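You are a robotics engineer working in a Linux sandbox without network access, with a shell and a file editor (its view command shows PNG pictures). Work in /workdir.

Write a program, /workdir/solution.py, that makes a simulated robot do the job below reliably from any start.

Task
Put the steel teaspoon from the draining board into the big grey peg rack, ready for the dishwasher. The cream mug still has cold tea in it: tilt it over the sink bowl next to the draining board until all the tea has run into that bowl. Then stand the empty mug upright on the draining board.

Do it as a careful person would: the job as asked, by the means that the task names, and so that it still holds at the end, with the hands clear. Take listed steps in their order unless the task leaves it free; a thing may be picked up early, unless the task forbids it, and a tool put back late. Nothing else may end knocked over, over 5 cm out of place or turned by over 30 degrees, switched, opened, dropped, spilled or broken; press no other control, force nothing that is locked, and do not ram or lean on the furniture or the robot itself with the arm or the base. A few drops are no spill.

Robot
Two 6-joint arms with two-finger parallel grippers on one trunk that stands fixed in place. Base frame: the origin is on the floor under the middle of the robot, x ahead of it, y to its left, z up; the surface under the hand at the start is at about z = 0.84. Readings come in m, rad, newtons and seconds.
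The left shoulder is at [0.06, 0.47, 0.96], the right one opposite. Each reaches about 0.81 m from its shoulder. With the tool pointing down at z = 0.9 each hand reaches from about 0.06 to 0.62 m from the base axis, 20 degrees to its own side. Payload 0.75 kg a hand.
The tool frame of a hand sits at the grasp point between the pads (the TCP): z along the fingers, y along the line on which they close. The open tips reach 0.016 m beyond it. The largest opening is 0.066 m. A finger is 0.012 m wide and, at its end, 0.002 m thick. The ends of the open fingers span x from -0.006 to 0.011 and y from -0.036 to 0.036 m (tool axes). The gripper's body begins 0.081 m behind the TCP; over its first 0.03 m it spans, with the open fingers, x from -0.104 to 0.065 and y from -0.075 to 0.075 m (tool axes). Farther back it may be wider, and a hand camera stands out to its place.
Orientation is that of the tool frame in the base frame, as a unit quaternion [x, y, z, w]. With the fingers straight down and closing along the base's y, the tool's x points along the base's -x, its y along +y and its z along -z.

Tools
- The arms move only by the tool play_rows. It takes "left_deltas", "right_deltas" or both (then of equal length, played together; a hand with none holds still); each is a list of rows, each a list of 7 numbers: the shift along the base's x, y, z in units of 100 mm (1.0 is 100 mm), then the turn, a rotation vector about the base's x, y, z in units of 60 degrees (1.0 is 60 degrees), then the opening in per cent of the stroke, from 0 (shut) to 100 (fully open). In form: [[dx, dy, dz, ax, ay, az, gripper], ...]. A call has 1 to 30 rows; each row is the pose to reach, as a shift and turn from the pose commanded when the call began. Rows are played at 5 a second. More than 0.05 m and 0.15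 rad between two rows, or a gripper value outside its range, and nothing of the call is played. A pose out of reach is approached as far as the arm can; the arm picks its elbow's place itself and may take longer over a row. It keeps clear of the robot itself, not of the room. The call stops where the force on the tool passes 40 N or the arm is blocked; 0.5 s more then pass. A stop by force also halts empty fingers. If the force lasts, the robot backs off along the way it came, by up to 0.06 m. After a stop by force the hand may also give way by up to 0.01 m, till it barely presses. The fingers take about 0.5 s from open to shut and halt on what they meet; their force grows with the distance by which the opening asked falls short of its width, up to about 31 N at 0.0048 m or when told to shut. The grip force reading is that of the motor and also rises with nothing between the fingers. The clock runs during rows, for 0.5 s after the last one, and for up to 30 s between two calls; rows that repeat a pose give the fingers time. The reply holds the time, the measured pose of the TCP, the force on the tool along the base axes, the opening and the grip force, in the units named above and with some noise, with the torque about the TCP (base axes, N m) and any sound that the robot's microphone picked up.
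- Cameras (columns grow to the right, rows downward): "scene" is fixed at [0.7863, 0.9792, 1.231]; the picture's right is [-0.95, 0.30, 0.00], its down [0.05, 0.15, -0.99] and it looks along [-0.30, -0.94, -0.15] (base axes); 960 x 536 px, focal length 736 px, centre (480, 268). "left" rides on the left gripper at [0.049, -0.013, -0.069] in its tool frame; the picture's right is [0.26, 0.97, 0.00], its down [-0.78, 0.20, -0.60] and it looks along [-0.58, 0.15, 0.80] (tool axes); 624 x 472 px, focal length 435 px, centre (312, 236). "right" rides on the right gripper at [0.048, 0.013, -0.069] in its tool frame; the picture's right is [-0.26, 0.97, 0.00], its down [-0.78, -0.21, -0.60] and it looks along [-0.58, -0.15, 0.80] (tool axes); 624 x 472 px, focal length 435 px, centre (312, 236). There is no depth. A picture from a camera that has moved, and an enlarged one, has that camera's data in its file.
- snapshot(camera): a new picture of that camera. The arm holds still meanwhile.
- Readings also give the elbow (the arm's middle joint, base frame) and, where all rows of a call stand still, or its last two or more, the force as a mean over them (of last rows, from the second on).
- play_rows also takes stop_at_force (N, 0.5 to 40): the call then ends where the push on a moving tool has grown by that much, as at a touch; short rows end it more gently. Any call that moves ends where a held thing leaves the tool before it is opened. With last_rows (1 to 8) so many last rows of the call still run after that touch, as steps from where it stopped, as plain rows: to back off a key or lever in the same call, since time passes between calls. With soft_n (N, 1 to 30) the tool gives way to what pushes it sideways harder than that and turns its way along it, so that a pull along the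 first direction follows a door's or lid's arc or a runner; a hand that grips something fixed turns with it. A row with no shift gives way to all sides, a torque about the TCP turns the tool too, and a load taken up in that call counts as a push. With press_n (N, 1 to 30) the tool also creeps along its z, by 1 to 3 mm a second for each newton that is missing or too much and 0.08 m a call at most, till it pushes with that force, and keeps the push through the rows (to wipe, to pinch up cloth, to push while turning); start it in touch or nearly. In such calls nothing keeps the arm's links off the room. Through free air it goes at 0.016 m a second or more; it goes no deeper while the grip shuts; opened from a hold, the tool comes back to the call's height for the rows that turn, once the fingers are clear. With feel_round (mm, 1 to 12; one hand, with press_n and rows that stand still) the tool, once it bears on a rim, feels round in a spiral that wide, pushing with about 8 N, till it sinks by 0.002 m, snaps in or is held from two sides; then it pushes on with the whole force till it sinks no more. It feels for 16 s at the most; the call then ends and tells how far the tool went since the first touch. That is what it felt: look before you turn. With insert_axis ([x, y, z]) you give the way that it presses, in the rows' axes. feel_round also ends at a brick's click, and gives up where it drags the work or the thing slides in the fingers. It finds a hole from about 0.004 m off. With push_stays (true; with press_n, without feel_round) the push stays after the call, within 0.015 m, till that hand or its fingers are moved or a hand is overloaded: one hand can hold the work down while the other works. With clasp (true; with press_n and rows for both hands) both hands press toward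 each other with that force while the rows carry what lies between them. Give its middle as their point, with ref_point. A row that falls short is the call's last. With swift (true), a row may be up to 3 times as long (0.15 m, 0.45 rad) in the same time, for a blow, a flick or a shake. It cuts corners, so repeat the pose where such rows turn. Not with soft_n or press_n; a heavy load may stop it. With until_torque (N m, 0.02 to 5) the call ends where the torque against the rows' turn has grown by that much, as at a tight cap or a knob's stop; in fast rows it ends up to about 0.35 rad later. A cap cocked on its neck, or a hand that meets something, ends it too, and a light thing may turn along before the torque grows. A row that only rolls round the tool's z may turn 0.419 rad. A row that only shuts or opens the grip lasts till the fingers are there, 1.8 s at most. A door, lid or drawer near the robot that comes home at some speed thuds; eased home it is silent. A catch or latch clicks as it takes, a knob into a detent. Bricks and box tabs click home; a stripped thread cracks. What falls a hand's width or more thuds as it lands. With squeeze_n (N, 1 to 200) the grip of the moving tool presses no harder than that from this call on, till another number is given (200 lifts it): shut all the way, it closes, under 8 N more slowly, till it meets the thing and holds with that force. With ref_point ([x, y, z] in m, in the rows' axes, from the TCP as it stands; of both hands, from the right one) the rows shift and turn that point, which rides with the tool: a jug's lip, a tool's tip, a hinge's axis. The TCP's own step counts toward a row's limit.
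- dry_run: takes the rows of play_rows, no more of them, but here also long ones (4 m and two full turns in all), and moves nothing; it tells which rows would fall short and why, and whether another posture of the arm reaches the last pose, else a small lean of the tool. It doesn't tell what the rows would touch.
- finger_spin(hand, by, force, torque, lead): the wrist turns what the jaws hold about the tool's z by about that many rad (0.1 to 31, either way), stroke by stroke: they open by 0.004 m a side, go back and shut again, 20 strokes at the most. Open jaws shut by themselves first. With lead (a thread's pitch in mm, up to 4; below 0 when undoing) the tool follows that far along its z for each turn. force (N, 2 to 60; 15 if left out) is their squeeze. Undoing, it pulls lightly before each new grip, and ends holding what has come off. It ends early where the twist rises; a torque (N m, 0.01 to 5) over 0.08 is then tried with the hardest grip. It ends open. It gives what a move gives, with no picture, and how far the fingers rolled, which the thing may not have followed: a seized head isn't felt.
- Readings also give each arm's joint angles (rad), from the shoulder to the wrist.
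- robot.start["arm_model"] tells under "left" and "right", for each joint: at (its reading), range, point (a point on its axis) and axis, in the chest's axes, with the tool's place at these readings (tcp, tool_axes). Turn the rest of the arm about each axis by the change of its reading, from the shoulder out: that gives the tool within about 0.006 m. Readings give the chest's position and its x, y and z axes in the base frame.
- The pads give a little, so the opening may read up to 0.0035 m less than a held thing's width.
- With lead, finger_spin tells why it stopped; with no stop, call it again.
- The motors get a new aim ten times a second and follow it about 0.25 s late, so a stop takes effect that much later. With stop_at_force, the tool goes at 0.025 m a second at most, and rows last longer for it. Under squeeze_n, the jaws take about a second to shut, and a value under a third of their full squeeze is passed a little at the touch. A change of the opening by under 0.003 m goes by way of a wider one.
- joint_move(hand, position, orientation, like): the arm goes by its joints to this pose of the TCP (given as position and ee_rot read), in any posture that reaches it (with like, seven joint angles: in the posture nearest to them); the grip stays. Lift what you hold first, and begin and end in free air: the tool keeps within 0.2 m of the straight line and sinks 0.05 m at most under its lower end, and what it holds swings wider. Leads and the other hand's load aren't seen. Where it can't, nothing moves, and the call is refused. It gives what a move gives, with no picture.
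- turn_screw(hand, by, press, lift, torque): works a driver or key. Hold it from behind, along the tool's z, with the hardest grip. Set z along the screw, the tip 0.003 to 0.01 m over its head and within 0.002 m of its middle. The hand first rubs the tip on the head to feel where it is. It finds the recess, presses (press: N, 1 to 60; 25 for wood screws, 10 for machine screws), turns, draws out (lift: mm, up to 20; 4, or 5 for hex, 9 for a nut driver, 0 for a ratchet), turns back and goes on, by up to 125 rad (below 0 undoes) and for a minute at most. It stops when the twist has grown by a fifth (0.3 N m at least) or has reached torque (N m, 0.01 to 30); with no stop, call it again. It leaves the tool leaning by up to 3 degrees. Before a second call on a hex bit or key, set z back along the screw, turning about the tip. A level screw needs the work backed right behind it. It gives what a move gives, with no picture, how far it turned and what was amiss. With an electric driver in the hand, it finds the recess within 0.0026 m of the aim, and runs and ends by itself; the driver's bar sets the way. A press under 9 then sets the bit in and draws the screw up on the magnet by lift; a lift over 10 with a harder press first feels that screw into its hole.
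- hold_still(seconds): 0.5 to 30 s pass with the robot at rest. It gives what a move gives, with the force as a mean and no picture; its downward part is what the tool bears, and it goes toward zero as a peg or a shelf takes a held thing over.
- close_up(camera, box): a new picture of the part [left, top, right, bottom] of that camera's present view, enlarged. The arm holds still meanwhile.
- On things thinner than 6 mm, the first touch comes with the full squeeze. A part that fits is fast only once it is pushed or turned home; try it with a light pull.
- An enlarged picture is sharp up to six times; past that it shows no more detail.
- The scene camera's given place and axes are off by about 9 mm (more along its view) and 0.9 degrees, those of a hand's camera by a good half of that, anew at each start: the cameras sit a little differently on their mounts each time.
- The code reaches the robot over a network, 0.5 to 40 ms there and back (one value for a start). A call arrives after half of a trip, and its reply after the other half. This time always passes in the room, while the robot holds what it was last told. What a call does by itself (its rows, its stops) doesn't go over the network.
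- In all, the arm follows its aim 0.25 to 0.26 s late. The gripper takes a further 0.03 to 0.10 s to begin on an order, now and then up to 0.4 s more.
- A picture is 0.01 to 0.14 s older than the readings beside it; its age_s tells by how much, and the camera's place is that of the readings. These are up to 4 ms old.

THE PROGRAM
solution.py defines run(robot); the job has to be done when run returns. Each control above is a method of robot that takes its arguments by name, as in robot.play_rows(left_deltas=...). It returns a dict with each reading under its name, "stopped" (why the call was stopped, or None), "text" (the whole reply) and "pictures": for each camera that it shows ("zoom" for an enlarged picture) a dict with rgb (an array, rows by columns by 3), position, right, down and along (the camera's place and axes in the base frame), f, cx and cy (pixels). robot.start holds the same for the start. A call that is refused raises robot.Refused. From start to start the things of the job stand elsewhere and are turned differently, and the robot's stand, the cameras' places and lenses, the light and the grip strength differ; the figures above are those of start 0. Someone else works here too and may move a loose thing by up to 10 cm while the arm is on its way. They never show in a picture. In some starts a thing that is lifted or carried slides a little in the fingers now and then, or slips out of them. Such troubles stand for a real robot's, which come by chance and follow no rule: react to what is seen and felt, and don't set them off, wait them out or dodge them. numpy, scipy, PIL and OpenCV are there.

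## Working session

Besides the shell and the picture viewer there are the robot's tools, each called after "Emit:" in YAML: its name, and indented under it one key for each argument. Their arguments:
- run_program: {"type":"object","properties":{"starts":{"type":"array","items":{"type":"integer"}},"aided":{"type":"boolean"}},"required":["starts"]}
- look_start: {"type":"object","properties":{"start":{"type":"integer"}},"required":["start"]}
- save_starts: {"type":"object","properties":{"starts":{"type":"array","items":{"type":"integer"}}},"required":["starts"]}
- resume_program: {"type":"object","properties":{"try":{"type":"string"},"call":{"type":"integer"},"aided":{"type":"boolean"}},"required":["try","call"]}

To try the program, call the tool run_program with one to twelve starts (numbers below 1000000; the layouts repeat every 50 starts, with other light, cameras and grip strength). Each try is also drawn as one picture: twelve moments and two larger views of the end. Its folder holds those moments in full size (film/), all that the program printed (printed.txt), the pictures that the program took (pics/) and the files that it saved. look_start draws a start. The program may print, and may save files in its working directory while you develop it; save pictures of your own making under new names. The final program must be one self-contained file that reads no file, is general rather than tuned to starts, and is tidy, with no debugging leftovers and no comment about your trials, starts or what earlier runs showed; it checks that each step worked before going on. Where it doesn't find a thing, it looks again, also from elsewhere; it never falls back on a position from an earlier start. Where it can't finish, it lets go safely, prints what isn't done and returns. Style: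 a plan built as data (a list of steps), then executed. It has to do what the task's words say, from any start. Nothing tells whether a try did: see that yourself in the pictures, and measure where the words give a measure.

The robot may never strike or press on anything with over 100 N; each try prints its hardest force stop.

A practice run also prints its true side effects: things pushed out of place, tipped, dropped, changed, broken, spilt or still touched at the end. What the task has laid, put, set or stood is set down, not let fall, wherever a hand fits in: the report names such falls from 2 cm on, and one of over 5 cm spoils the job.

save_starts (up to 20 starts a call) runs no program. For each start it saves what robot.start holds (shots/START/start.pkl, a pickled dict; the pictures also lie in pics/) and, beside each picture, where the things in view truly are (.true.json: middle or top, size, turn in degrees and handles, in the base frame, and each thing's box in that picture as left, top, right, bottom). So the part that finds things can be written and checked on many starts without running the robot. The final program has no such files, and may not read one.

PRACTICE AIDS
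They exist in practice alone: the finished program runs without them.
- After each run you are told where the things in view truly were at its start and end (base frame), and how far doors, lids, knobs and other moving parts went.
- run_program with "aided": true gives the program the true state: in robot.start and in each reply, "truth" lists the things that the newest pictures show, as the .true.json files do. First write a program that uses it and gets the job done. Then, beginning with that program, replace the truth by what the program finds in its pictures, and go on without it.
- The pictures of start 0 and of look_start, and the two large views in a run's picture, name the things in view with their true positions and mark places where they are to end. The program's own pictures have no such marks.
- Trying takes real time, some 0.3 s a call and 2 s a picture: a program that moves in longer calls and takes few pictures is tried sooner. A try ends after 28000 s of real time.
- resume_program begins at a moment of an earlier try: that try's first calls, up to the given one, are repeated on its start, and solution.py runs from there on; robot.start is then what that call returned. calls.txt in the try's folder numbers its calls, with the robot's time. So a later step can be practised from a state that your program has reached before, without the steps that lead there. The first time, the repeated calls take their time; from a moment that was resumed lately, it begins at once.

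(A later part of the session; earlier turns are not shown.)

View /workdir/dev/m1.png

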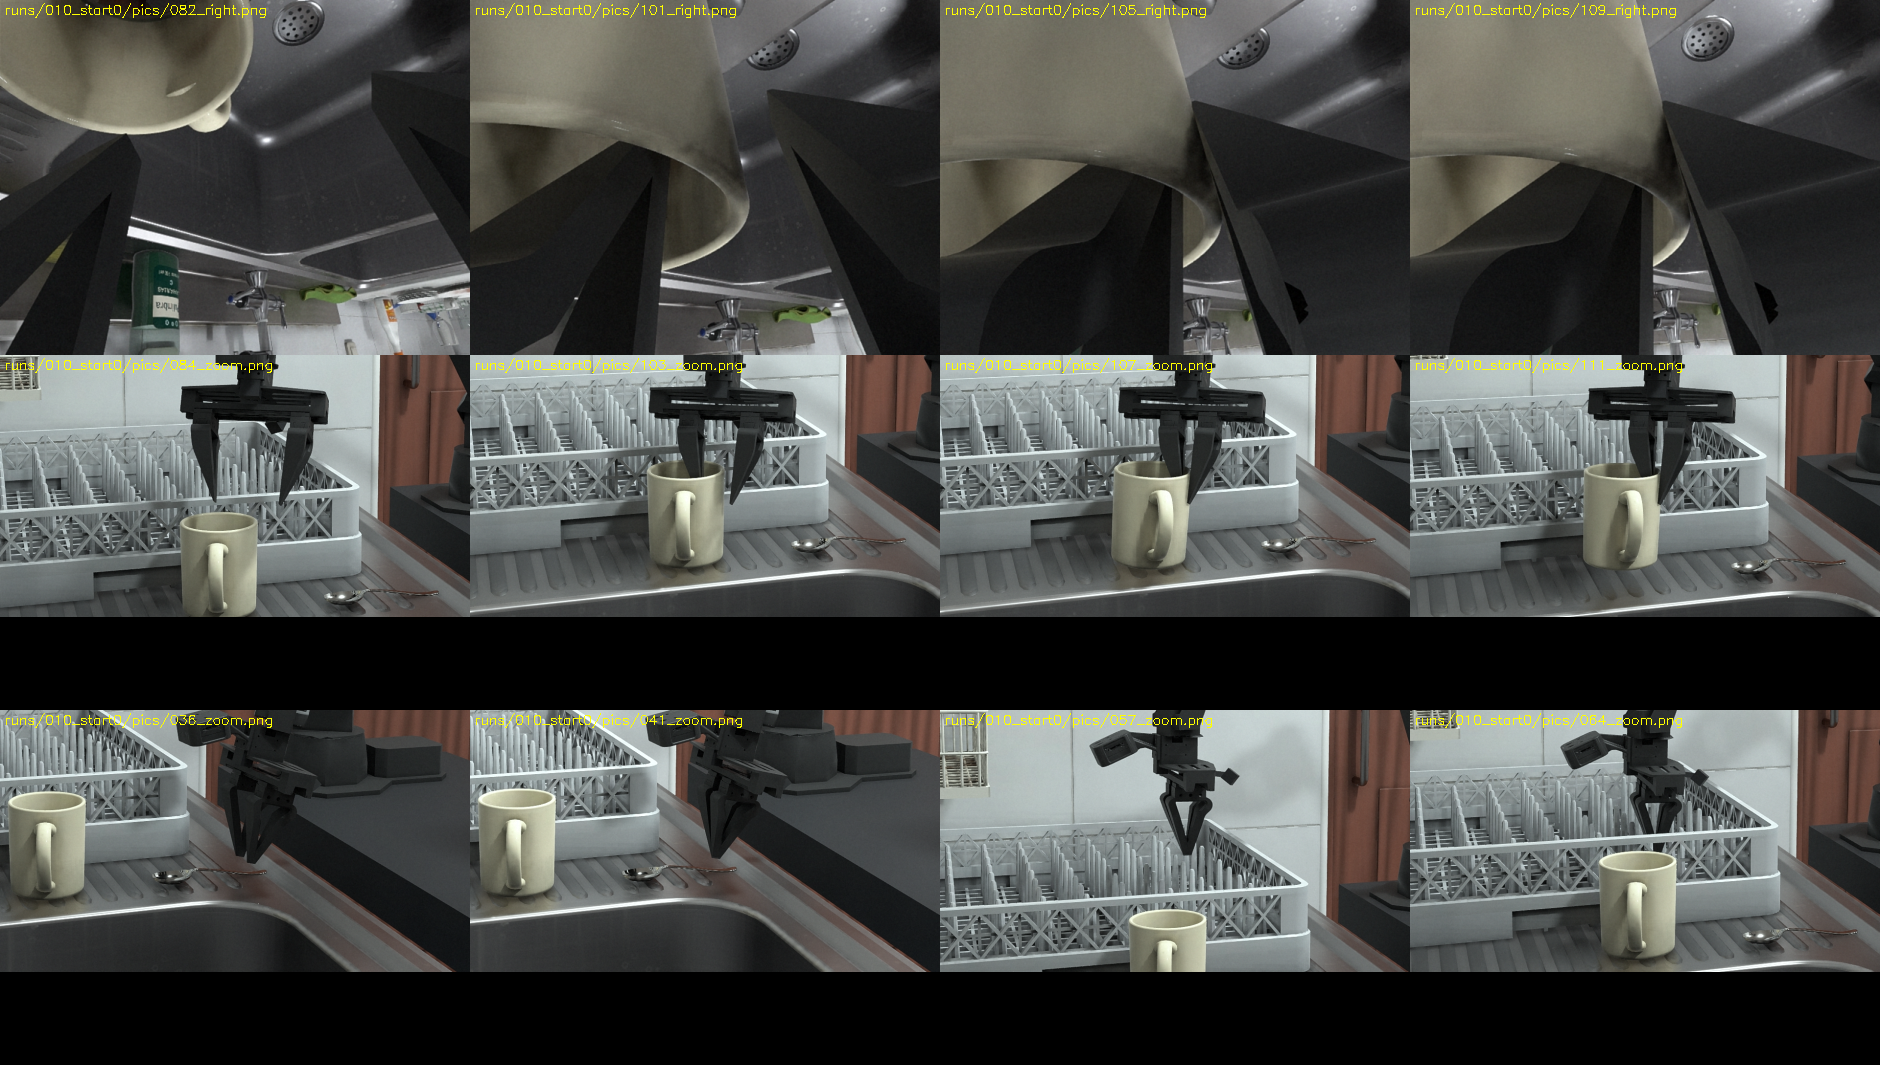

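```bash
cd /workdir; ls; ls src dev runs; wc -l src/*.py; cat src/a_geometry.py src/b_pictures.py
```

```text
__pycache__
dev
pics
runs
shots
solution.py
src
start0
dev:
base.py
build.sh
cal.pkl
cam.py
common.py
common_exp.py
e1.py
e2.py
f_004_start0.png
f_004_start1.png
f_004_start19.png
f_004_start9.png
kin.py
lay.py
load.py
m1.png
m2.png
mont.py
poses.pkl
rackfit.py
t1.py
t10.py
t11.py
t12.py
t13.py
t14.py
t15.py
t16.py
t17.py
t18.py
t19.py
t2.py
t20.py
t3.py
t4.py
t5.py
t6.py
t7.py
t8.py
t9.py
x1.py
x2.py
x3.py

runs:
003_start0
004_start0
004_start1
004_start19
004_start9
005_start0
006_start0
007_start0
008_start0
008_start13
008_start3
009_start0
009_start1
009_start13
009_start16
009_start2
009_start3
009_start34
009_start4
009_start5
009_start6
009_start7
009_start9
010_start0

src:
a_geometry.py
b_pictures.py
c_rack.py
d_shapes.py
h_hand.py
k_planning.py
m_survey.py
  140 src/a_geometry.py
  126 src/b_pictures.py
  113 src/c_rack.py
   77 src/d_shapes.py
  178 src/h_hand.py
  207 src/k_planning.py
   47 src/m_survey.py
  888 total
"""Rack the teaspoon, pour the tea into the sink and stand the mug on the draining board.

The right hand does the job. Its motor readings are a few degrees off, so it first calibrates
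itself on the lattice of the peg rack. Everything else is then measured by fitting shapes to
the hand camera's pictures. Poses are 4 x 4 matrices in the calibrated base frame (m, rad).
"""
import copy
import functools
import itertools
import operator
from collections import namedtuple

import cv2
import numpy as np
from scipy.optimize import least_squares
from scipy.spatial.transform import Rotation

BOARD_Z = 0.84
UP = np.array([0.0, 0.0, 1.0])
rad = np.radians
first = operator.itemgetter(0)


class Trouble(Exception):
    """A step did not work out."""


# ---------------------------------------------------------------- geometry

def pose(position=(0, 0, 0), rotation=np.eye(3)):
    T = np.eye(4)
    T[:3, :3], T[:3, 3] = rotation, position
    return T


def shift(x=0.0, y=0.0, z=0.0):
    return pose((x, y, z))


def turn(axis, angle):
    """Rotation about the x, y or z axis."""
    i, j = {"x": (1, 2), "y": (2, 0), "z": (0, 1)}[axis]
    T = np.eye(4)
    T[i, i] = T[j, j] = np.cos(angle)
    T[j, i], T[i, j] = np.sin(angle), -np.sin(angle)
    return T


def twist(six):
    """Pose from a rotation vector followed by a shift."""
    return pose(six[3:], Rotation.from_rotvec(six[:3]).as_matrix())


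def difference(A, B):
    """Rotation vector and shift that lead from B to A, in base axes."""
    return np.r_[Rotation.from_matrix(A[:3, :3] @ B[:3, :3].T).as_rotvec(), A[:3, 3] - B[:3, 3]]


def nudged(T, six):
    """T turned about its own origin and shifted, both in base axes."""
    return pose(T[:3, 3] + six[3:], Rotation.from_rotvec(six[:3]).as_matrix() @ T[:3, :3])


def apply(T, points):
    return np.asarray(points, float) @ T[:3, :3].T + T[:3, 3]


inv = np.linalg.inv
DOWN = turn("y", np.pi)


def flat(x, y, yaw=0.0, z=0.0):
    return shift(x, y, z) @ turn("z", yaw)


def yaw_of(T):
    return np.arctan2(T[1, 0], T[0, 0])


def tool_pose(position, heading=0.0, lean=0.0, roll=0.0):
    """Fingers down, then leaned toward the heading and rolled about their own axis."""
    return shift(*position) @ turn("z", heading) @ turn("y", -lean) @ DOWN @ turn("z", roll)


def line(A, B, step=0.02, angle=0.08):
    """Poses from A (left out) straight to B."""
    d = difference(B, A)
    n = int(np.ceil(max(np.linalg.norm(d[3:]) / step, np.linalg.norm(d[:3]) / angle, 1)))
    return [nudged(A, d * k / n) for k in range(1, n + 1)]


def unit(v):
    return v / np.maximum(np.linalg.norm(v, axis=-1, keepdims=True), 1e-9)


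class Kinematics:
    """Closed-form model of one arm: waist, shoulder, elbow and a three-axis wrist."""

    def __init__(self, start, side):
        model = start["arm_model"][side]
        joints = [k for k, axis in enumerate(model["axis"]) if any(axis)]
        at, points = np.array(model["at"])[joints], np.array(model["point"])[joints]
        self.limits = np.array(model["range"])[joints]
        self.shoulder = points[1] + start["chest position"]
        upper, fore = points[2] - points[1], points[4] - points[2]
        self.upper, self.fore = np.linalg.norm(upper), np.linalg.norm(fore)
        self.hand = np.linalg.norm(model["tcp"] - points[4])
        slope = [np.arctan2(np.hypot(*v[:2]), v[2]) for v in (upper, fore)]
        self.zero = np.array([0, slope[0] - at[1], slope[1] - slope[0] - at[2], 0, 0, 0])

    def frames(self, q):
        """Poses of the elbow, the wrist and the tool."""
        q = q + self.zero
        elbow = shift(*self.shoulder) @ turn("z", q[0]) @ turn("y", q[1]) @ shift(z=self.upper)
        wrist = elbow @ turn("y", q[2]) @ shift(z=self.fore)
        tool = wrist @ turn("z", q[3]) @ turn("y", q[4]) @ turn("z", q[5]) @ shift(z=self.hand)
        return elbow, wrist, tool

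    def forward(self, q):
        return self.frames(q)[2]

    def inverse(self, T):
        """Joint angles; the elbow is straight where T is too far away."""
        w = T[:3, 3] - self.hand * T[:3, 2] - self.shoulder
        bend = np.arccos(np.clip((w @ w - self.upper ** 2 - self.fore ** 2)
                                 / (2 * self.upper * self.fore), -1, 1))
        waist = np.arctan2(w[1], w[0])
        slope = (np.arctan2(np.hypot(*w[:2]), w[2])
                 - np.arctan2(self.fore * np.sin(bend), self.upper + self.fore * np.cos(bend)))
        M = (turn("z", waist) @ turn("y", slope + bend)).T @ T
        return np.array([waist, slope, bend, np.arctan2(M[1, 2], M[0, 2]),
                         np.arccos(np.clip(M[2, 2], -1, 1)),
                         np.arctan2(M[2, 1], -M[2, 0])]) - self.zero

    def slack(self, q):
        """How far the nearest joint is from its end or from a singular posture (rad)."""
        return min((q - self.limits[:, 0]).min(), (self.limits[:, 1] - q).min(),
                   q[2] + self.zero[2] - 0.15, q[4] - 0.2)


# ---------------------------------------------------------------- pictures

# Sections of a finger: (z along the tool, half width along x, inner face, outer face).
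FINGER = np.array([(0.016, 0.006, 0.000, 0.002), (-0.013, 0.0165, 0.002, 0.0155),
                   (-0.029, 0.022, 0.004, 0.023), (-0.048, 0.028, 0.005, 0.026),
                   (-0.075, 0.020, 0.007, 0.026)])
FINGER_X = 0.003  # the fingers' middle line lies this far along the tool's x


def finger_corners(gap, side, sections=FINGER):
    return np.array([(FINGER_X + sx * half, side * (gap / 2 + face), z)
                     for z, half, *faces in sections for face in faces for sx in (-1, 1)])


def sample(image, uv):
    """The image at sub-pixel places; uv may have any shape."""
    at = uv.reshape(-1, 2).astype(np.float32)
    count = len(at)
    at = np.resize(at if count else np.zeros((1, 2), np.float32), (count // 1024 + 1, 1024, 2))
    values = cv2.remap(image, at, None, cv2.INTER_LINEAR, borderMode=cv2.BORDER_REPLICATE)
    return values.reshape(-1, *image.shape[2:])[:count].reshape(uv.shape[:-1] + image.shape[2:])


def gradient(image, blur=0.8):
    image = cv2.GaussianBlur(image, (0, 0), blur)
    return np.dstack([cv2.Sobel(image, -1, 1, 0), cv2.Sobel(image, -1, 0, 1)]) / 8


class View:
    """A picture with its pinhole camera."""

    def __init__(self, picture):
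        self.rgb = np.ascontiguousarray(picture["rgb"], np.uint8)
        self.grey = cv2.cvtColor(self.rgb, cv2.COLOR_RGB2GRAY).astype(np.float32)
        axes = np.array([picture[k] for k in ("right", "down", "along")], float).T
        self.T = self.given = pose(picture["position"], Rotation.from_matrix(axes).as_matrix())
        self.f, self.centre = picture["f"], np.array([picture["cx"], picture["cy"]]) - 0.5
        self.free = np.zeros(self.grey.shape, np.uint8)
        self.free[4:-4, 4:-4] = 1

    @property
    def eye(self):
        return self.T[:3, 3]

    def at(self, T):
        moved = copy.copy(self)
        moved.T = T
        return moved

    def project(self, points):
        local = (np.asarray(points, float) - self.eye) @ self.T[:3, :3]
        return local[..., :2] / np.maximum(local[..., 2:], 1e-3) * self.f + self.centre

    def rays(self, uv):
        """Directions of pixels in the camera's own axes."""
        return np.concatenate([(uv - self.centre) / self.f, np.ones_like(uv[..., :1])], -1)

    def on_plane(self, uv, z):
        d = self.rays(np.asarray(uv, float)) @ self.T[:3, :3].T
        return self.eye + d * (z - self.eye[2]) / np.minimum(d[..., 2:], -1e-3)

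    def shows(self, uv):
        return sample(self.free, uv) > 0

    def hull(self, points):
        """Mask of the convex body with these corners."""
        mask = np.zeros_like(self.free)
        uv = np.clip(self.project(points), -2e4, 2e4).astype(np.int32)
        return cv2.fillConvexPoly(mask, cv2.convexHull(uv), 1)

    def hide_fingers(self, tool, gap):
        hidden = sum(self.hull(apply(tool, finger_corners(gap, side, FINGER[:4])))
                     for side in (-1, 1))
        self.free = self.free * (cv2.dilate(hidden, np.ones((15, 15))) == 0)

    def normals(self, points, tangents):
        """Pixels of an outline and the directions to its left."""
        uv = self.project(points)
        along = unit(self.project(points + 1e-3 * tangents) - uv)
        return uv, along[..., ::-1] * (1, -1)


def find_edges(image, uv, normals, reach):
    """The steepest rise along each normal within reach (pixels): its place and its height."""
    steps = np.arange(-reach - 1, reach + 1.01, 0.5)
    along = normals[:, ::-1] * (1, -1)
    profile = np.mean([sample(image, (uv + k * along)[:, None] + steps[:, None] * normals[:, None])
                       for k in (-1, 0, 1)], axis=0)
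    rise, steps = profile[:, 2:] - profile[:, :-2], steps[1:-1]
    best = (rise * np.exp(-0.5 * (steps / reach) ** 2))[:, 1:-1].argmax(1) + 1
    a, b, c = (rise[np.arange(len(uv)), best + k] for k in (-1, 0, 1))
    offset = steps[best] + np.clip(0.25 * (a - c) / np.minimum(a - 2 * b + c, -1e-6), -0.5, 0.5)
    return uv + offset[:, None] * normals, np.where((b >= a) & (b >= c), b, 0)


def squared_up(view):
    """The view, turned so that the most straight edges run along the base axes."""
    found = cv2.createLineSegmentDetector().detect(view.grey.astype(np.uint8))[0]
    ends = np.zeros((0, 2, 2)) if found is None else found.reshape(-1, 2, 2).astype(float)
    length = np.linalg.norm(ends[:, 1] - ends[:, 0], axis=1)
    longest = np.argsort(-length)[:min(500, (length > 14).sum())]
    if len(longest) < 30:
        return view
    ends, length = ends[longest], length[longest]
    tips, middle = view.rays(ends[:, 0]), view.rays(ends.mean(1))
    planes = unit(np.cross(tips, middle)) @ view.T[:3, :3].T
    tilts, yaws = rad(np.arange(-9, 9.1, 1.5)), rad(np.arange(-45, 45, 1.5))
    turns = Rotation.from_euler("xyz", list(itertools.product(tilts, tilts, yaws)))
    votes = np.concatenate([
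        np.exp(-(np.abs(planes @ chunk.transpose(0, 2, 1)).min(-1) / rad(1.2)) ** 2) @ length
        for chunk in np.array_split(turns.as_matrix(), 20)])
    vector = turns[int(votes.argmax())].as_rotvec()

    def misses(vector):
        lines = np.cross(middle[:, None], nudged(view.T, np.r_[vector, 0, 0, 0])[:3, :3])
        return view.f * np.einsum("nkj,nj->nk", lines, tips) / np.hypot(*lines[..., :2].T).T

    for tolerance in rad([2, 1.2, 0.8]):
        miss = np.abs(misses(vector))
        rows = np.flatnonzero(miss.min(1) < tolerance * length / 2 + 0.3)
        axes = miss[rows].argmin(1)
        vector = least_squares(lambda v: misses(v)[rows, axes], vector, loss="cauchy",
                               f_scale=0.3).x
    return view.at(nudged(view.T, np.r_[vector, 0, 0, 0]))
```

```bash
cd /workdir; cat src/c_rack.py src/d_shapes.py
```

```text
# ---------------------------------------------------------------- the peg rack

RACK_HALF, RIM_OUTER, RIM_INNER = 0.25, 0.247, 0.2387
RACK_FLOOR, PEG_TOP, RIM_TOP = BOARD_Z + 0.012, BOARD_Z + 0.082, BOARD_Z + 0.101
BAR_PITCH, BAR_WIDTH, PEG_PITCH, LAST_PEG = 0.025, 0.005, 0.05, 0.2


def rack_outline():
    """Edges of the bright tops of the floor's bars and of the rim, in the rack's frame."""
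    spots = (np.arange(-9, 9)[:, None] + (0.35, 0.65)).ravel() * BAR_PITCH
    rim = np.arange(-0.215, 0.216, 0.005)
    rows = [(bar * BAR_PITCH + side * BAR_WIDTH / 2, y, RACK_FLOOR, -side)
            for bar in range(-8, 9) for side in (-1, 1) for y in spots]
    rows += [(side * edge, y, RIM_TOP, side * inward)
             for edge, inward in ((RIM_OUTER, -1), (RIM_INNER, 1)) for side in (-1, 1) for y in rim]
    rows = np.array(rows)
    points, tangents = rows[:, :3], np.cross(rows[:, 3:] * (1, 0, 0), UP)
    quarter = turn("z", np.pi / 2)
    return np.r_[points, apply(quarter, points)], np.r_[tangents, apply(quarter, tangents)]


RACK_POINTS, RACK_TANGENTS = rack_outline()
ON_RIM = RACK_POINTS[:, 2] > PEG_TOP


def peg_distance(xy):
    nearest = np.clip(np.round(xy / PEG_PITCH) * PEG_PITCH, -LAST_PEG, LAST_PEG)
    return np.linalg.norm(xy - nearest, axis=-1)


def rack_in_sight(view):
    """Which points of the rack's outline a view (in the rack's frame) shows."""
    seen = view.shows(view.project(RACK_POINTS))
    floor = np.flatnonzero(seen & ~ON_RIM)
    foot = RACK_POINTS[floor, :2]
    slope = (view.eye[:2] - foot) / (view.eye[2] - RACK_FLOOR)
    heights = np.linspace(0, PEG_TOP - RACK_FLOOR, 16)[:, None, None]
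    seen[floor] = ((np.abs(foot + slope * (RIM_TOP - RACK_FLOOR)).max(1) < RIM_INNER - 0.004)
                   & (peg_distance(foot + slope * heights).min(0) > 0.0065))
    return seen


def rack_support(view, slopes, seen, shifts=np.zeros((1, 3))):
    """How well the picture bears out each seen point, for each shift of the camera.

    The bars are brighter than what lies under them; the rim may be brighter or darker.
    """
    uv, normals = view.normals(RACK_POINTS[seen] - shifts[:, None], RACK_TANGENTS[seen])
    support = np.tanh((sample(slopes, uv) * normals).sum(-1) / 6)
    return np.where(ON_RIM[seen], np.abs(support), support)


def lock_on_lattice(view, slopes):
    """Shift a view until the floor's bars fit, no matter which bar is which."""
    seen = rack_in_sight(view) & ~ON_RIM
    steps = np.arange(-BAR_PITCH / 2, BAR_PITCH / 2, 0.001)
    options = []
    for rise in np.arange(-0.02, 0.021, 0.002):
        total, best = 0, rise * UP
        for axis in (0, 1):
            shifts = rise * UP + np.outer(steps, np.eye(3)[axis])
            bars = seen & (np.abs(RACK_TANGENTS[:, axis]) < 0.5)
            score = rack_support(view, slopes, bars, shifts).sum(1)
            total, best[axis] = total + score.max(), steps[score.argmax()]
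        options.append((total, best))
    return view.at(shift(*max(options, key=first)[1]) @ view.T)


def refine_on_rack(view, part=True):
    """The view fitted to the rack's edges, and the share of them that fit."""
    share = 0.0
    for reach in (4, 3, 2, 1.5):
        seen = rack_in_sight(view) & part
        if seen.sum() < 120:
            return view, 0.0
        points = RACK_POINTS[seen]
        uv, normals = view.normals(points, RACK_TANGENTS[seen])
        edges, rise = find_edges(view.grey, uv, normals, reach)

        def misses(six):
            moved = view.at(nudged(view.T, six))
            return ((moved.project(points) - edges) * normals).sum(1) * (rise > 4)

        fit = least_squares(misses, np.zeros(6), loss="cauchy", f_scale=0.2 * reach)
        view = view.at(nudged(view.T, fit.x))
        share = np.mean((np.abs(fit.fun) < 0.7) & (rise > 4))
    return view, share


def sight_rack(view, rack=None):
    """The camera's pose in the rack's frame, or None; rack is where the rack was last seen."""
    slopes = gradient(view.grey)
    if rack is None:
        local, bars = squared_up(view), 11
        ahead = local.on_plane(local.centre, RACK_FLOOR)
        local = local.at(shift(-ahead[0] - 0.05, -ahead[1]) @ local.T)
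    else:
        local, bars = squared_up(view.at(inv(rack) @ view.T)), 2
    local, _ = refine_on_rack(lock_on_lattice(local, slopes), ~ON_RIM)

    def score(option):
        seen = rack_in_sight(option)
        rim = ON_RIM[seen]
        return (rack_support(option, slopes, seen)[0] - np.where(rim, 0.4, 0.2)) @ np.where(rim, 3, 1)

    steps = np.arange(-bars, bars + 1) * BAR_PITCH
    local = max((local.at(shift(x, y) @ local.T) for x in steps for y in steps), key=score)
    local, share = refine_on_rack(local)
    seen = rack_in_sight(local) & ON_RIM
    borne_out = np.abs(RACK_TANGENTS[seen][rack_support(local, slopes, seen)[0] > 0.4]).sum(0)
    return local.T if share > 0.55 and borne_out[:2].min() > 15 else None


# ---------------------------------------------------------------- shapes of the things

# Each thing has a frame on the floor below it. The mug's x points to its handle and the spoon's
# to its bowl. The sink's frame lies where its near edges meet, with the bowl at x, y > 0.
MUG_OUTER, MUG_INNER, MUG_TOP = 0.039, 0.0345, BOARD_Z + 0.095
MUG_HANDLE = np.array([(MUG_OUTER, -0.008, BOARD_Z + 0.018), (0.078, 0.008, BOARD_Z + 0.083)])
SINK_SIZE, SINK_ROUNDING, SINK_Z = 0.5, 0.077, BOARD_Z - 0.002
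BOARD_END = -0.03  # where the draining board ends, in the sink's frame
SPOON_X = np.array([-0.068, -0.066, -0.05, -0.03, -0.01, 0.01, 0.018, 0.025])
SPOON_HALF = np.array([0.002, 0.0043, 0.0043, 0.0038, 0.003, 0.0024, 0.0026, 0.004])
SPOON_Z = BOARD_Z + np.array([0.001, 0.001, 0.003, 0.0055, 0.009, 0.012, 0.012, 0.011])
BOWL_X, BOWL_AXES, BOWL_Z = 0.047, np.array([0.0225, 0.0145]), BOARD_Z + 0.01


def ring(radii, z, count=36):
    """Points round an ellipse, anticlockwise."""
    angles = np.arange(count) * 2 * np.pi / count
    return np.c_[radii * np.c_[np.cos(angles), np.sin(angles)], np.full(count, z)]


def box_points(low, high, step=0.012):
    """Points on the faces of a box."""
    ticks = [np.linspace(a, b, int((b - a) / step) + 2) for a, b in zip(low, high)]
    grid = np.stack(np.meshgrid(*ticks), -1).reshape(-1, 3)
    return grid[(np.isclose(grid, low) | np.isclose(grid, high)).any(1)]


def box_distance(points, low, high):
    beyond = np.maximum(low - points, points - high)
    return np.linalg.norm(np.maximum(beyond, 0), axis=-1) + np.minimum(beyond.max(-1), 0)


MUG_POINTS = np.concatenate([ring(MUG_OUTER, BOARD_Z), ring(MUG_OUTER, MUG_TOP),
                             box_points(*MUG_HANDLE, 0.03)])
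SPOON_POINTS = np.concatenate([np.c_[SPOON_X, 0 * SPOON_X, SPOON_Z],
                               ring(BOWL_AXES, BOWL_Z, 12) + (BOWL_X, 0, 0),
                               ring(BOWL_AXES / 2, BOARD_Z + 0.002, 6) + (BOWL_X, 0, 0)])
# The gripper behind its fingers: rail, hand camera, second camera, motor.
BODY_POINTS = np.concatenate([box_points(*box) for box in (
    [(-0.025, -0.077, -0.1), (0.03, 0.077, -0.075)], [(0.03, 0, -0.097), (0.066, 0.026, -0.067)],
    [(-0.115, -0.023, -0.137), (-0.04, 0.023, -0.09)], [(-0.035, -0.035, -0.22), (0.035, 0.035, -0.1)])])
FINGER_SLICES = np.array([np.interp(np.arange(-0.016, 0.076, 0.004), -FINGER[:, 0], column)
                          for column in FINGER.T]).T
TIPS = shift(-FINGER_X, 0, -FINGER[0, 0])  # from the point between the fingertips to the tool


@functools.lru_cache(64)
def finger_points(gap):
    corners = [finger_corners(gap, side, FINGER_SLICES) for side in (-1, 1)]
    return np.concatenate([points * (share, 1, 1) + (FINGER_X * (1 - share), 0, 0)
                           for points in corners for share in (1, 0.6, 0.2)])


def hand_points(gap):
    return np.r_[finger_points(gap), BODY_POINTS]


def distance_to_rack(points, rack):
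    return box_distance(apply(inv(rack), points), np.array([-RACK_HALF, -RACK_HALF, 0]),
                        np.array([RACK_HALF, RACK_HALF, RIM_TOP])).min()


def distance_in_rack(points):
    """To the pegs and the walls, for points in the rack's frame."""
    wall = np.hypot(np.maximum(RIM_INNER - 0.004 - np.abs(points[:, :2]).max(1), 0),
                    np.maximum(points[:, 2] - RIM_TOP, 0))
    pegs = np.hypot(peg_distance(points[:, :2]), np.maximum(points[:, 2] - PEG_TOP + 0.003, 0))
    return min(wall.min(), pegs.min() - 0.0035)


def distance_to_mug(points, mug):
    local = apply(inv(mug), points)
    wall = box_distance(np.c_[np.hypot(*local[:, :2].T), local[:, 2]], np.array([MUG_INNER, 0]),
                        np.array([MUG_OUTER, MUG_TOP]))
    return min(wall.min(), box_distance(local, *MUG_HANDLE).min())
```

```bash
cd /workdir; cat src/h_hand.py src/m_survey.py
```

```text
# ---------------------------------------------------------------- the right hand

STROKE = 0.066
FREE_Z = BOARD_Z + 0.16  # with the tool above this, the hand clears the rack and the mug
SHOULDER_PLAY = np.array([0, 0.04, 0, 0, 0, 0])  # how far friction holds a rising shoulder back


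def row(change, opening):
    return [*map(float, np.r_[change[3:] / 0.1, change[:3] / rad(60), 100 * opening / STROKE])]


def reading(reply, side="right"):
    return pose(reply[side + "_position"], Rotation.from_quat(reply[side + "_ee_rot"]).as_matrix())


class Hand:
    """Moves the right hand and takes its pictures, both in the calibrated frame."""

    def __init__(self, robot):
        self.robot, self.arm = robot, Kinematics(robot.start, "right")
        self.offsets, self.stand, self.mount = np.zeros(6), np.eye(4), np.eye(4)  # calibration
        self.trim = np.zeros(6)  # what the soft joints need on top of their goal
        self.opening = STROKE
        self.note(robot.start)
        self.restart()
        self.lens = inv(self.read) @ View(robot.start["pictures"]["right"]).T

    def note(self, reply):
        self.reply, self.read = reply, reading(reply)
        self.joints, self.gap = self.arm.inverse(self.read), reply["right_finger_gap"]

    def restart(self):
        """Go on from where the arm is; what it was last told is known only roughly."""
        self.goal, self.rising, self.anchored = self.joints, False, False
        self.aim = self.arm.forward(self.goal + self.trim)

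    def pose_at(self, joints):
        return self.stand @ self.arm.forward(joints + self.offsets)

    def joints_for(self, T):
        return self.arm.inverse(inv(self.stand) @ T) - self.offsets

    def camera_at(self, joints, given):
        return self.pose_at(joints) @ inv(self.arm.forward(joints)) @ given @ self.mount

    @property
    def tool(self):
        """Where the tool is."""
        return self.pose_at(self.joints)

    @property
    def target(self):
        """Where the tool was last sent."""
        return self.pose_at(self.goal)

    def slack(self, T):
        return self.arm.slack(self.joints_for(T))

    def play(self, path, **options):
        """Follow joint angles, a row each. False where a touch ended it."""
        aims = [self.aim]
        for q in path:
            if self.arm.slack(q) < -0.1:
                raise Trouble("a pose is out of the arm's reach")
            if abs(q[1] - self.goal[1]) > 1e-4:
                self.rising = q[1] < self.goal[1]
            self.goal = q
            aims += line(aims[-1], self.arm.forward(q + self.trim - self.rising * SHOULDER_PLAY),
                         0.048, 0.145)
        for k in range(1, len(aims), 30):
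            batch = aims[k:k + 30]
            rows = [row(difference(aim, self.aim), self.opening) for aim in batch]
            self.note(self.robot.play_rows(right_deltas=rows, **options))
            self.aim = batch[-1]
            if self.reply["stopped"]:
                self.restart()
                if "as much as was asked" not in self.reply["stopped"]:
                    raise Trouble(self.reply["stopped"])
                return False
        return True

    def follow(self, poses, **options):
        return self.play([self.joints_for(T) for T in poses], **options)

    def slide(self, T, step=0.015, angle=0.08, **options):
        """Go straight to a pose."""
        return self.follow(line(self.target, T, step, angle), **options)

    def anchor(self):
        """In free air: tell the arm its pose outright, so that rows count from a known one."""
        if not self.anchored:
            self.trim = np.zeros(6)
            self.aim, self.anchored = self.arm.forward(self.goal), True
            self.note(self.robot.joint_move(
                hand="right", position=self.aim[:3, 3].tolist(),
                orientation=Rotation.from_matrix(self.aim[:3, :3]).as_quat().tolist(),
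                like=list(self.reply["right_joint angles"])))

    def swing(self, T):
        """Go to a pose by the joints, through free air."""
        self.anchor()
        last = self.joints_for(T)
        steps = np.abs((last - self.goal) / (0.05, 0.05, 0.07, 0.1, 0.1, 0.13)).max()
        self.play([*np.linspace(self.goal, last, int(steps) + 2)[1:], last, last])

    def settle(self, T, tolerance=0.002):
        """Work off the joints' lag at a pose, the shoulder always arriving from above."""
        wanted = self.joints_for(T)
        for _ in range(5):
            self.play([wanted - 0.4 * SHOULDER_PLAY] * 2 + [wanted] * 3)
            if np.linalg.norm(difference(self.tool, T) * (0.1, 0.1, 0.1, 1, 1, 1)) < tolerance:
                break
            self.trim = np.clip(self.trim + 0.8 * (wanted - self.joints), -0.08, 0.08)

    def wait(self, rows):
        self.play([self.goal] * rows)

    def grip(self, opening, rows=5, **options):
        self.opening = opening
        self.play([self.goal] * rows, **options)

    def look(self):
        view = View(self.robot.snapshot(camera="right")["pictures"]["right"])
        view.T = self.camera_at(self.joints, view.given)
        view.hide_fingers(self.tool, self.gap)
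        return view

    def facing(self, point, distance, heading=0.0, lean=0.0, roll=0.0):
        """The tool's pose from which the camera sees a point between the open fingers."""
        T = tool_pose((0, 0, 0), heading, lean, roll)
        ahead = apply(T @ self.lens, distance * unit(np.array([0.05, -0.08, 1])))
        return shift(*(point - ahead)) @ T

    def viewpoint(self, point, distance, slope):
        """A handy pose for looking down at a point; slope is the gaze's (x, y) per metre of drop."""
        gaze, options = unit(np.r_[slope, -1.0]), []
        bearing = np.arctan2(*(point - self.arm.shoulder)[1::-1])
        for heading, lean, roll in itertools.product(range(-90, 91, 30), (-15, 0, 15, 30, 45),
                                                     range(0, 360, 20)):
            T = self.facing(point, distance, bearing + rad(heading), rad(lean), rad(roll))
            q = self.joints_for(T)
            if self.arm.slack(q) > 0.08:
                cost = (np.arccos(np.clip((T @ self.lens)[:3, 2] @ gaze, -1, 1))
                        + 0.04 * np.abs(q - self.goal).sum() + 10 * max(FREE_Z - T[2, 3], 0))
                options.append((cost, shift(z=max(FREE_Z - T[2, 3], 0)) @ T))
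        options = [option for option in sorted(options, key=first)[:20]
                   if self.slack(option[1]) > 0.03]
        if not options:
            raise Trouble("no place to look from")
        return options[0][1]

    def look_at(self, point, distance, slope):
        self.swing(self.viewpoint(np.asarray(point), distance, slope))
        return self.look()

    def calibrate(self, sightings):
        """Fit the joints' offsets, the arm's stand and the camera's mount to sightings of the rack.

        A sighting is (joint angles, camera pose as read, camera pose in the rack's frame).
        Gives the rack's pose and each sighting's misfit, below 1 for a good one.
        """
        likely = np.r_[rad([0.4, 0.4, 4, 4, 4]), rad([0.4] * 3), [0.005] * 3, rad([0.6] * 2), 0.003]
        shoulder = shift(*self.arm.shoulder)

        def misses(x):
            self.offsets, self.mount = np.r_[0, x[:5]], twist(x[5:11])
            self.stand = shoulder @ twist(np.r_[x[11:13], 0, 0, 0, x[13]]) @ inv(shoulder)
            rows = [difference(self.camera_at(joints, given), flat(*x[14:]) @ seen)
                    for joints, given, seen in sightings]
            return np.r_[np.ravel(rows / np.repeat([rad(0.06), 0.0005], 3)), x[:14] / likely]

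        rack = sightings[-1][1] @ inv(sightings[-1][2])
        best = np.r_[np.zeros(14), apply(rack, RACK_FLOOR * UP)[:2], yaw_of(rack)]
        for loss in ("soft_l1", "cauchy"):
            best = least_squares(misses, best, loss=loss, f_scale=3, x_scale=0.01).x
        return flat(*best[14:]), np.sqrt((misses(best)[:-14].reshape(-1, 6) ** 2).mean(1)) / 2


# ---------------------------------------------------------------- finding the rack

LOOKOUTS = [(0.30, -0.22, 1.15), (0.24, -0.12, 1.15), (0.36, -0.32, 1.15), (0.22, -0.32, 1.15)]
# Heading, lean and roll (degrees) of the tool for the calibration's pictures.
CALIBRATION_VIEWS = [(0, 0, 0), (0, 15, 60), (90, 45, -150), (60, 35, 180), (-60, 30, -120),
                     (-30, -15, -120), (-30, 45, 150), (70, 0, 0), (30, 30, -150), (-30, 20, -90)]


def park_left_hand(robot):
    here = reading(robot.start, "left")
    if here[1, 3] < 0.4:
        poses = line(here, pose((0.31, 0.47, max(here[2, 3], 1.15)), here[:3, :3]), 0.03)
        reply = robot.play_rows(left_deltas=[row(difference(T, here), STROKE) for T in poses])
        if reply["left_position"][1] < 0.4:
            raise Trouble("the left hand is still in the way")


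def rack_corner(rack):
    """A point in the rack's near left corner."""
    return apply(rack, (0.05 - RACK_HALF, RACK_HALF - 0.05, 0.9))


def calibrate(hand):
    sightings, rack = [], None

    def sight(T):
        hand.swing(T)
        view = hand.look()
        seen = sight_rack(view, rack)
        if seen is not None:
            sightings.append((hand.joints, view.given, seen))
        return seen is not None

    if not any(sight(tool_pose(spot)) for spot in LOOKOUTS):
        raise Trouble("the rack is not in sight")
    rack, misfit = hand.calibrate(sightings)
    for angles in CALIBRATION_VIEWS:
        T = hand.facing(rack_corner(rack), 0.27, *rad(angles))
        if hand.slack(T) > 0.03 and sight(T):
            rack, misfit = hand.calibrate(sightings)
            if (misfit < 2).sum() >= 7:
                break
    print('calib', misfit.round(1), np.degrees(hand.offsets).round(1), (hand.mount[:3, 3] * 1000).round(1))
    hand.sightings = sightings
    return rack
```

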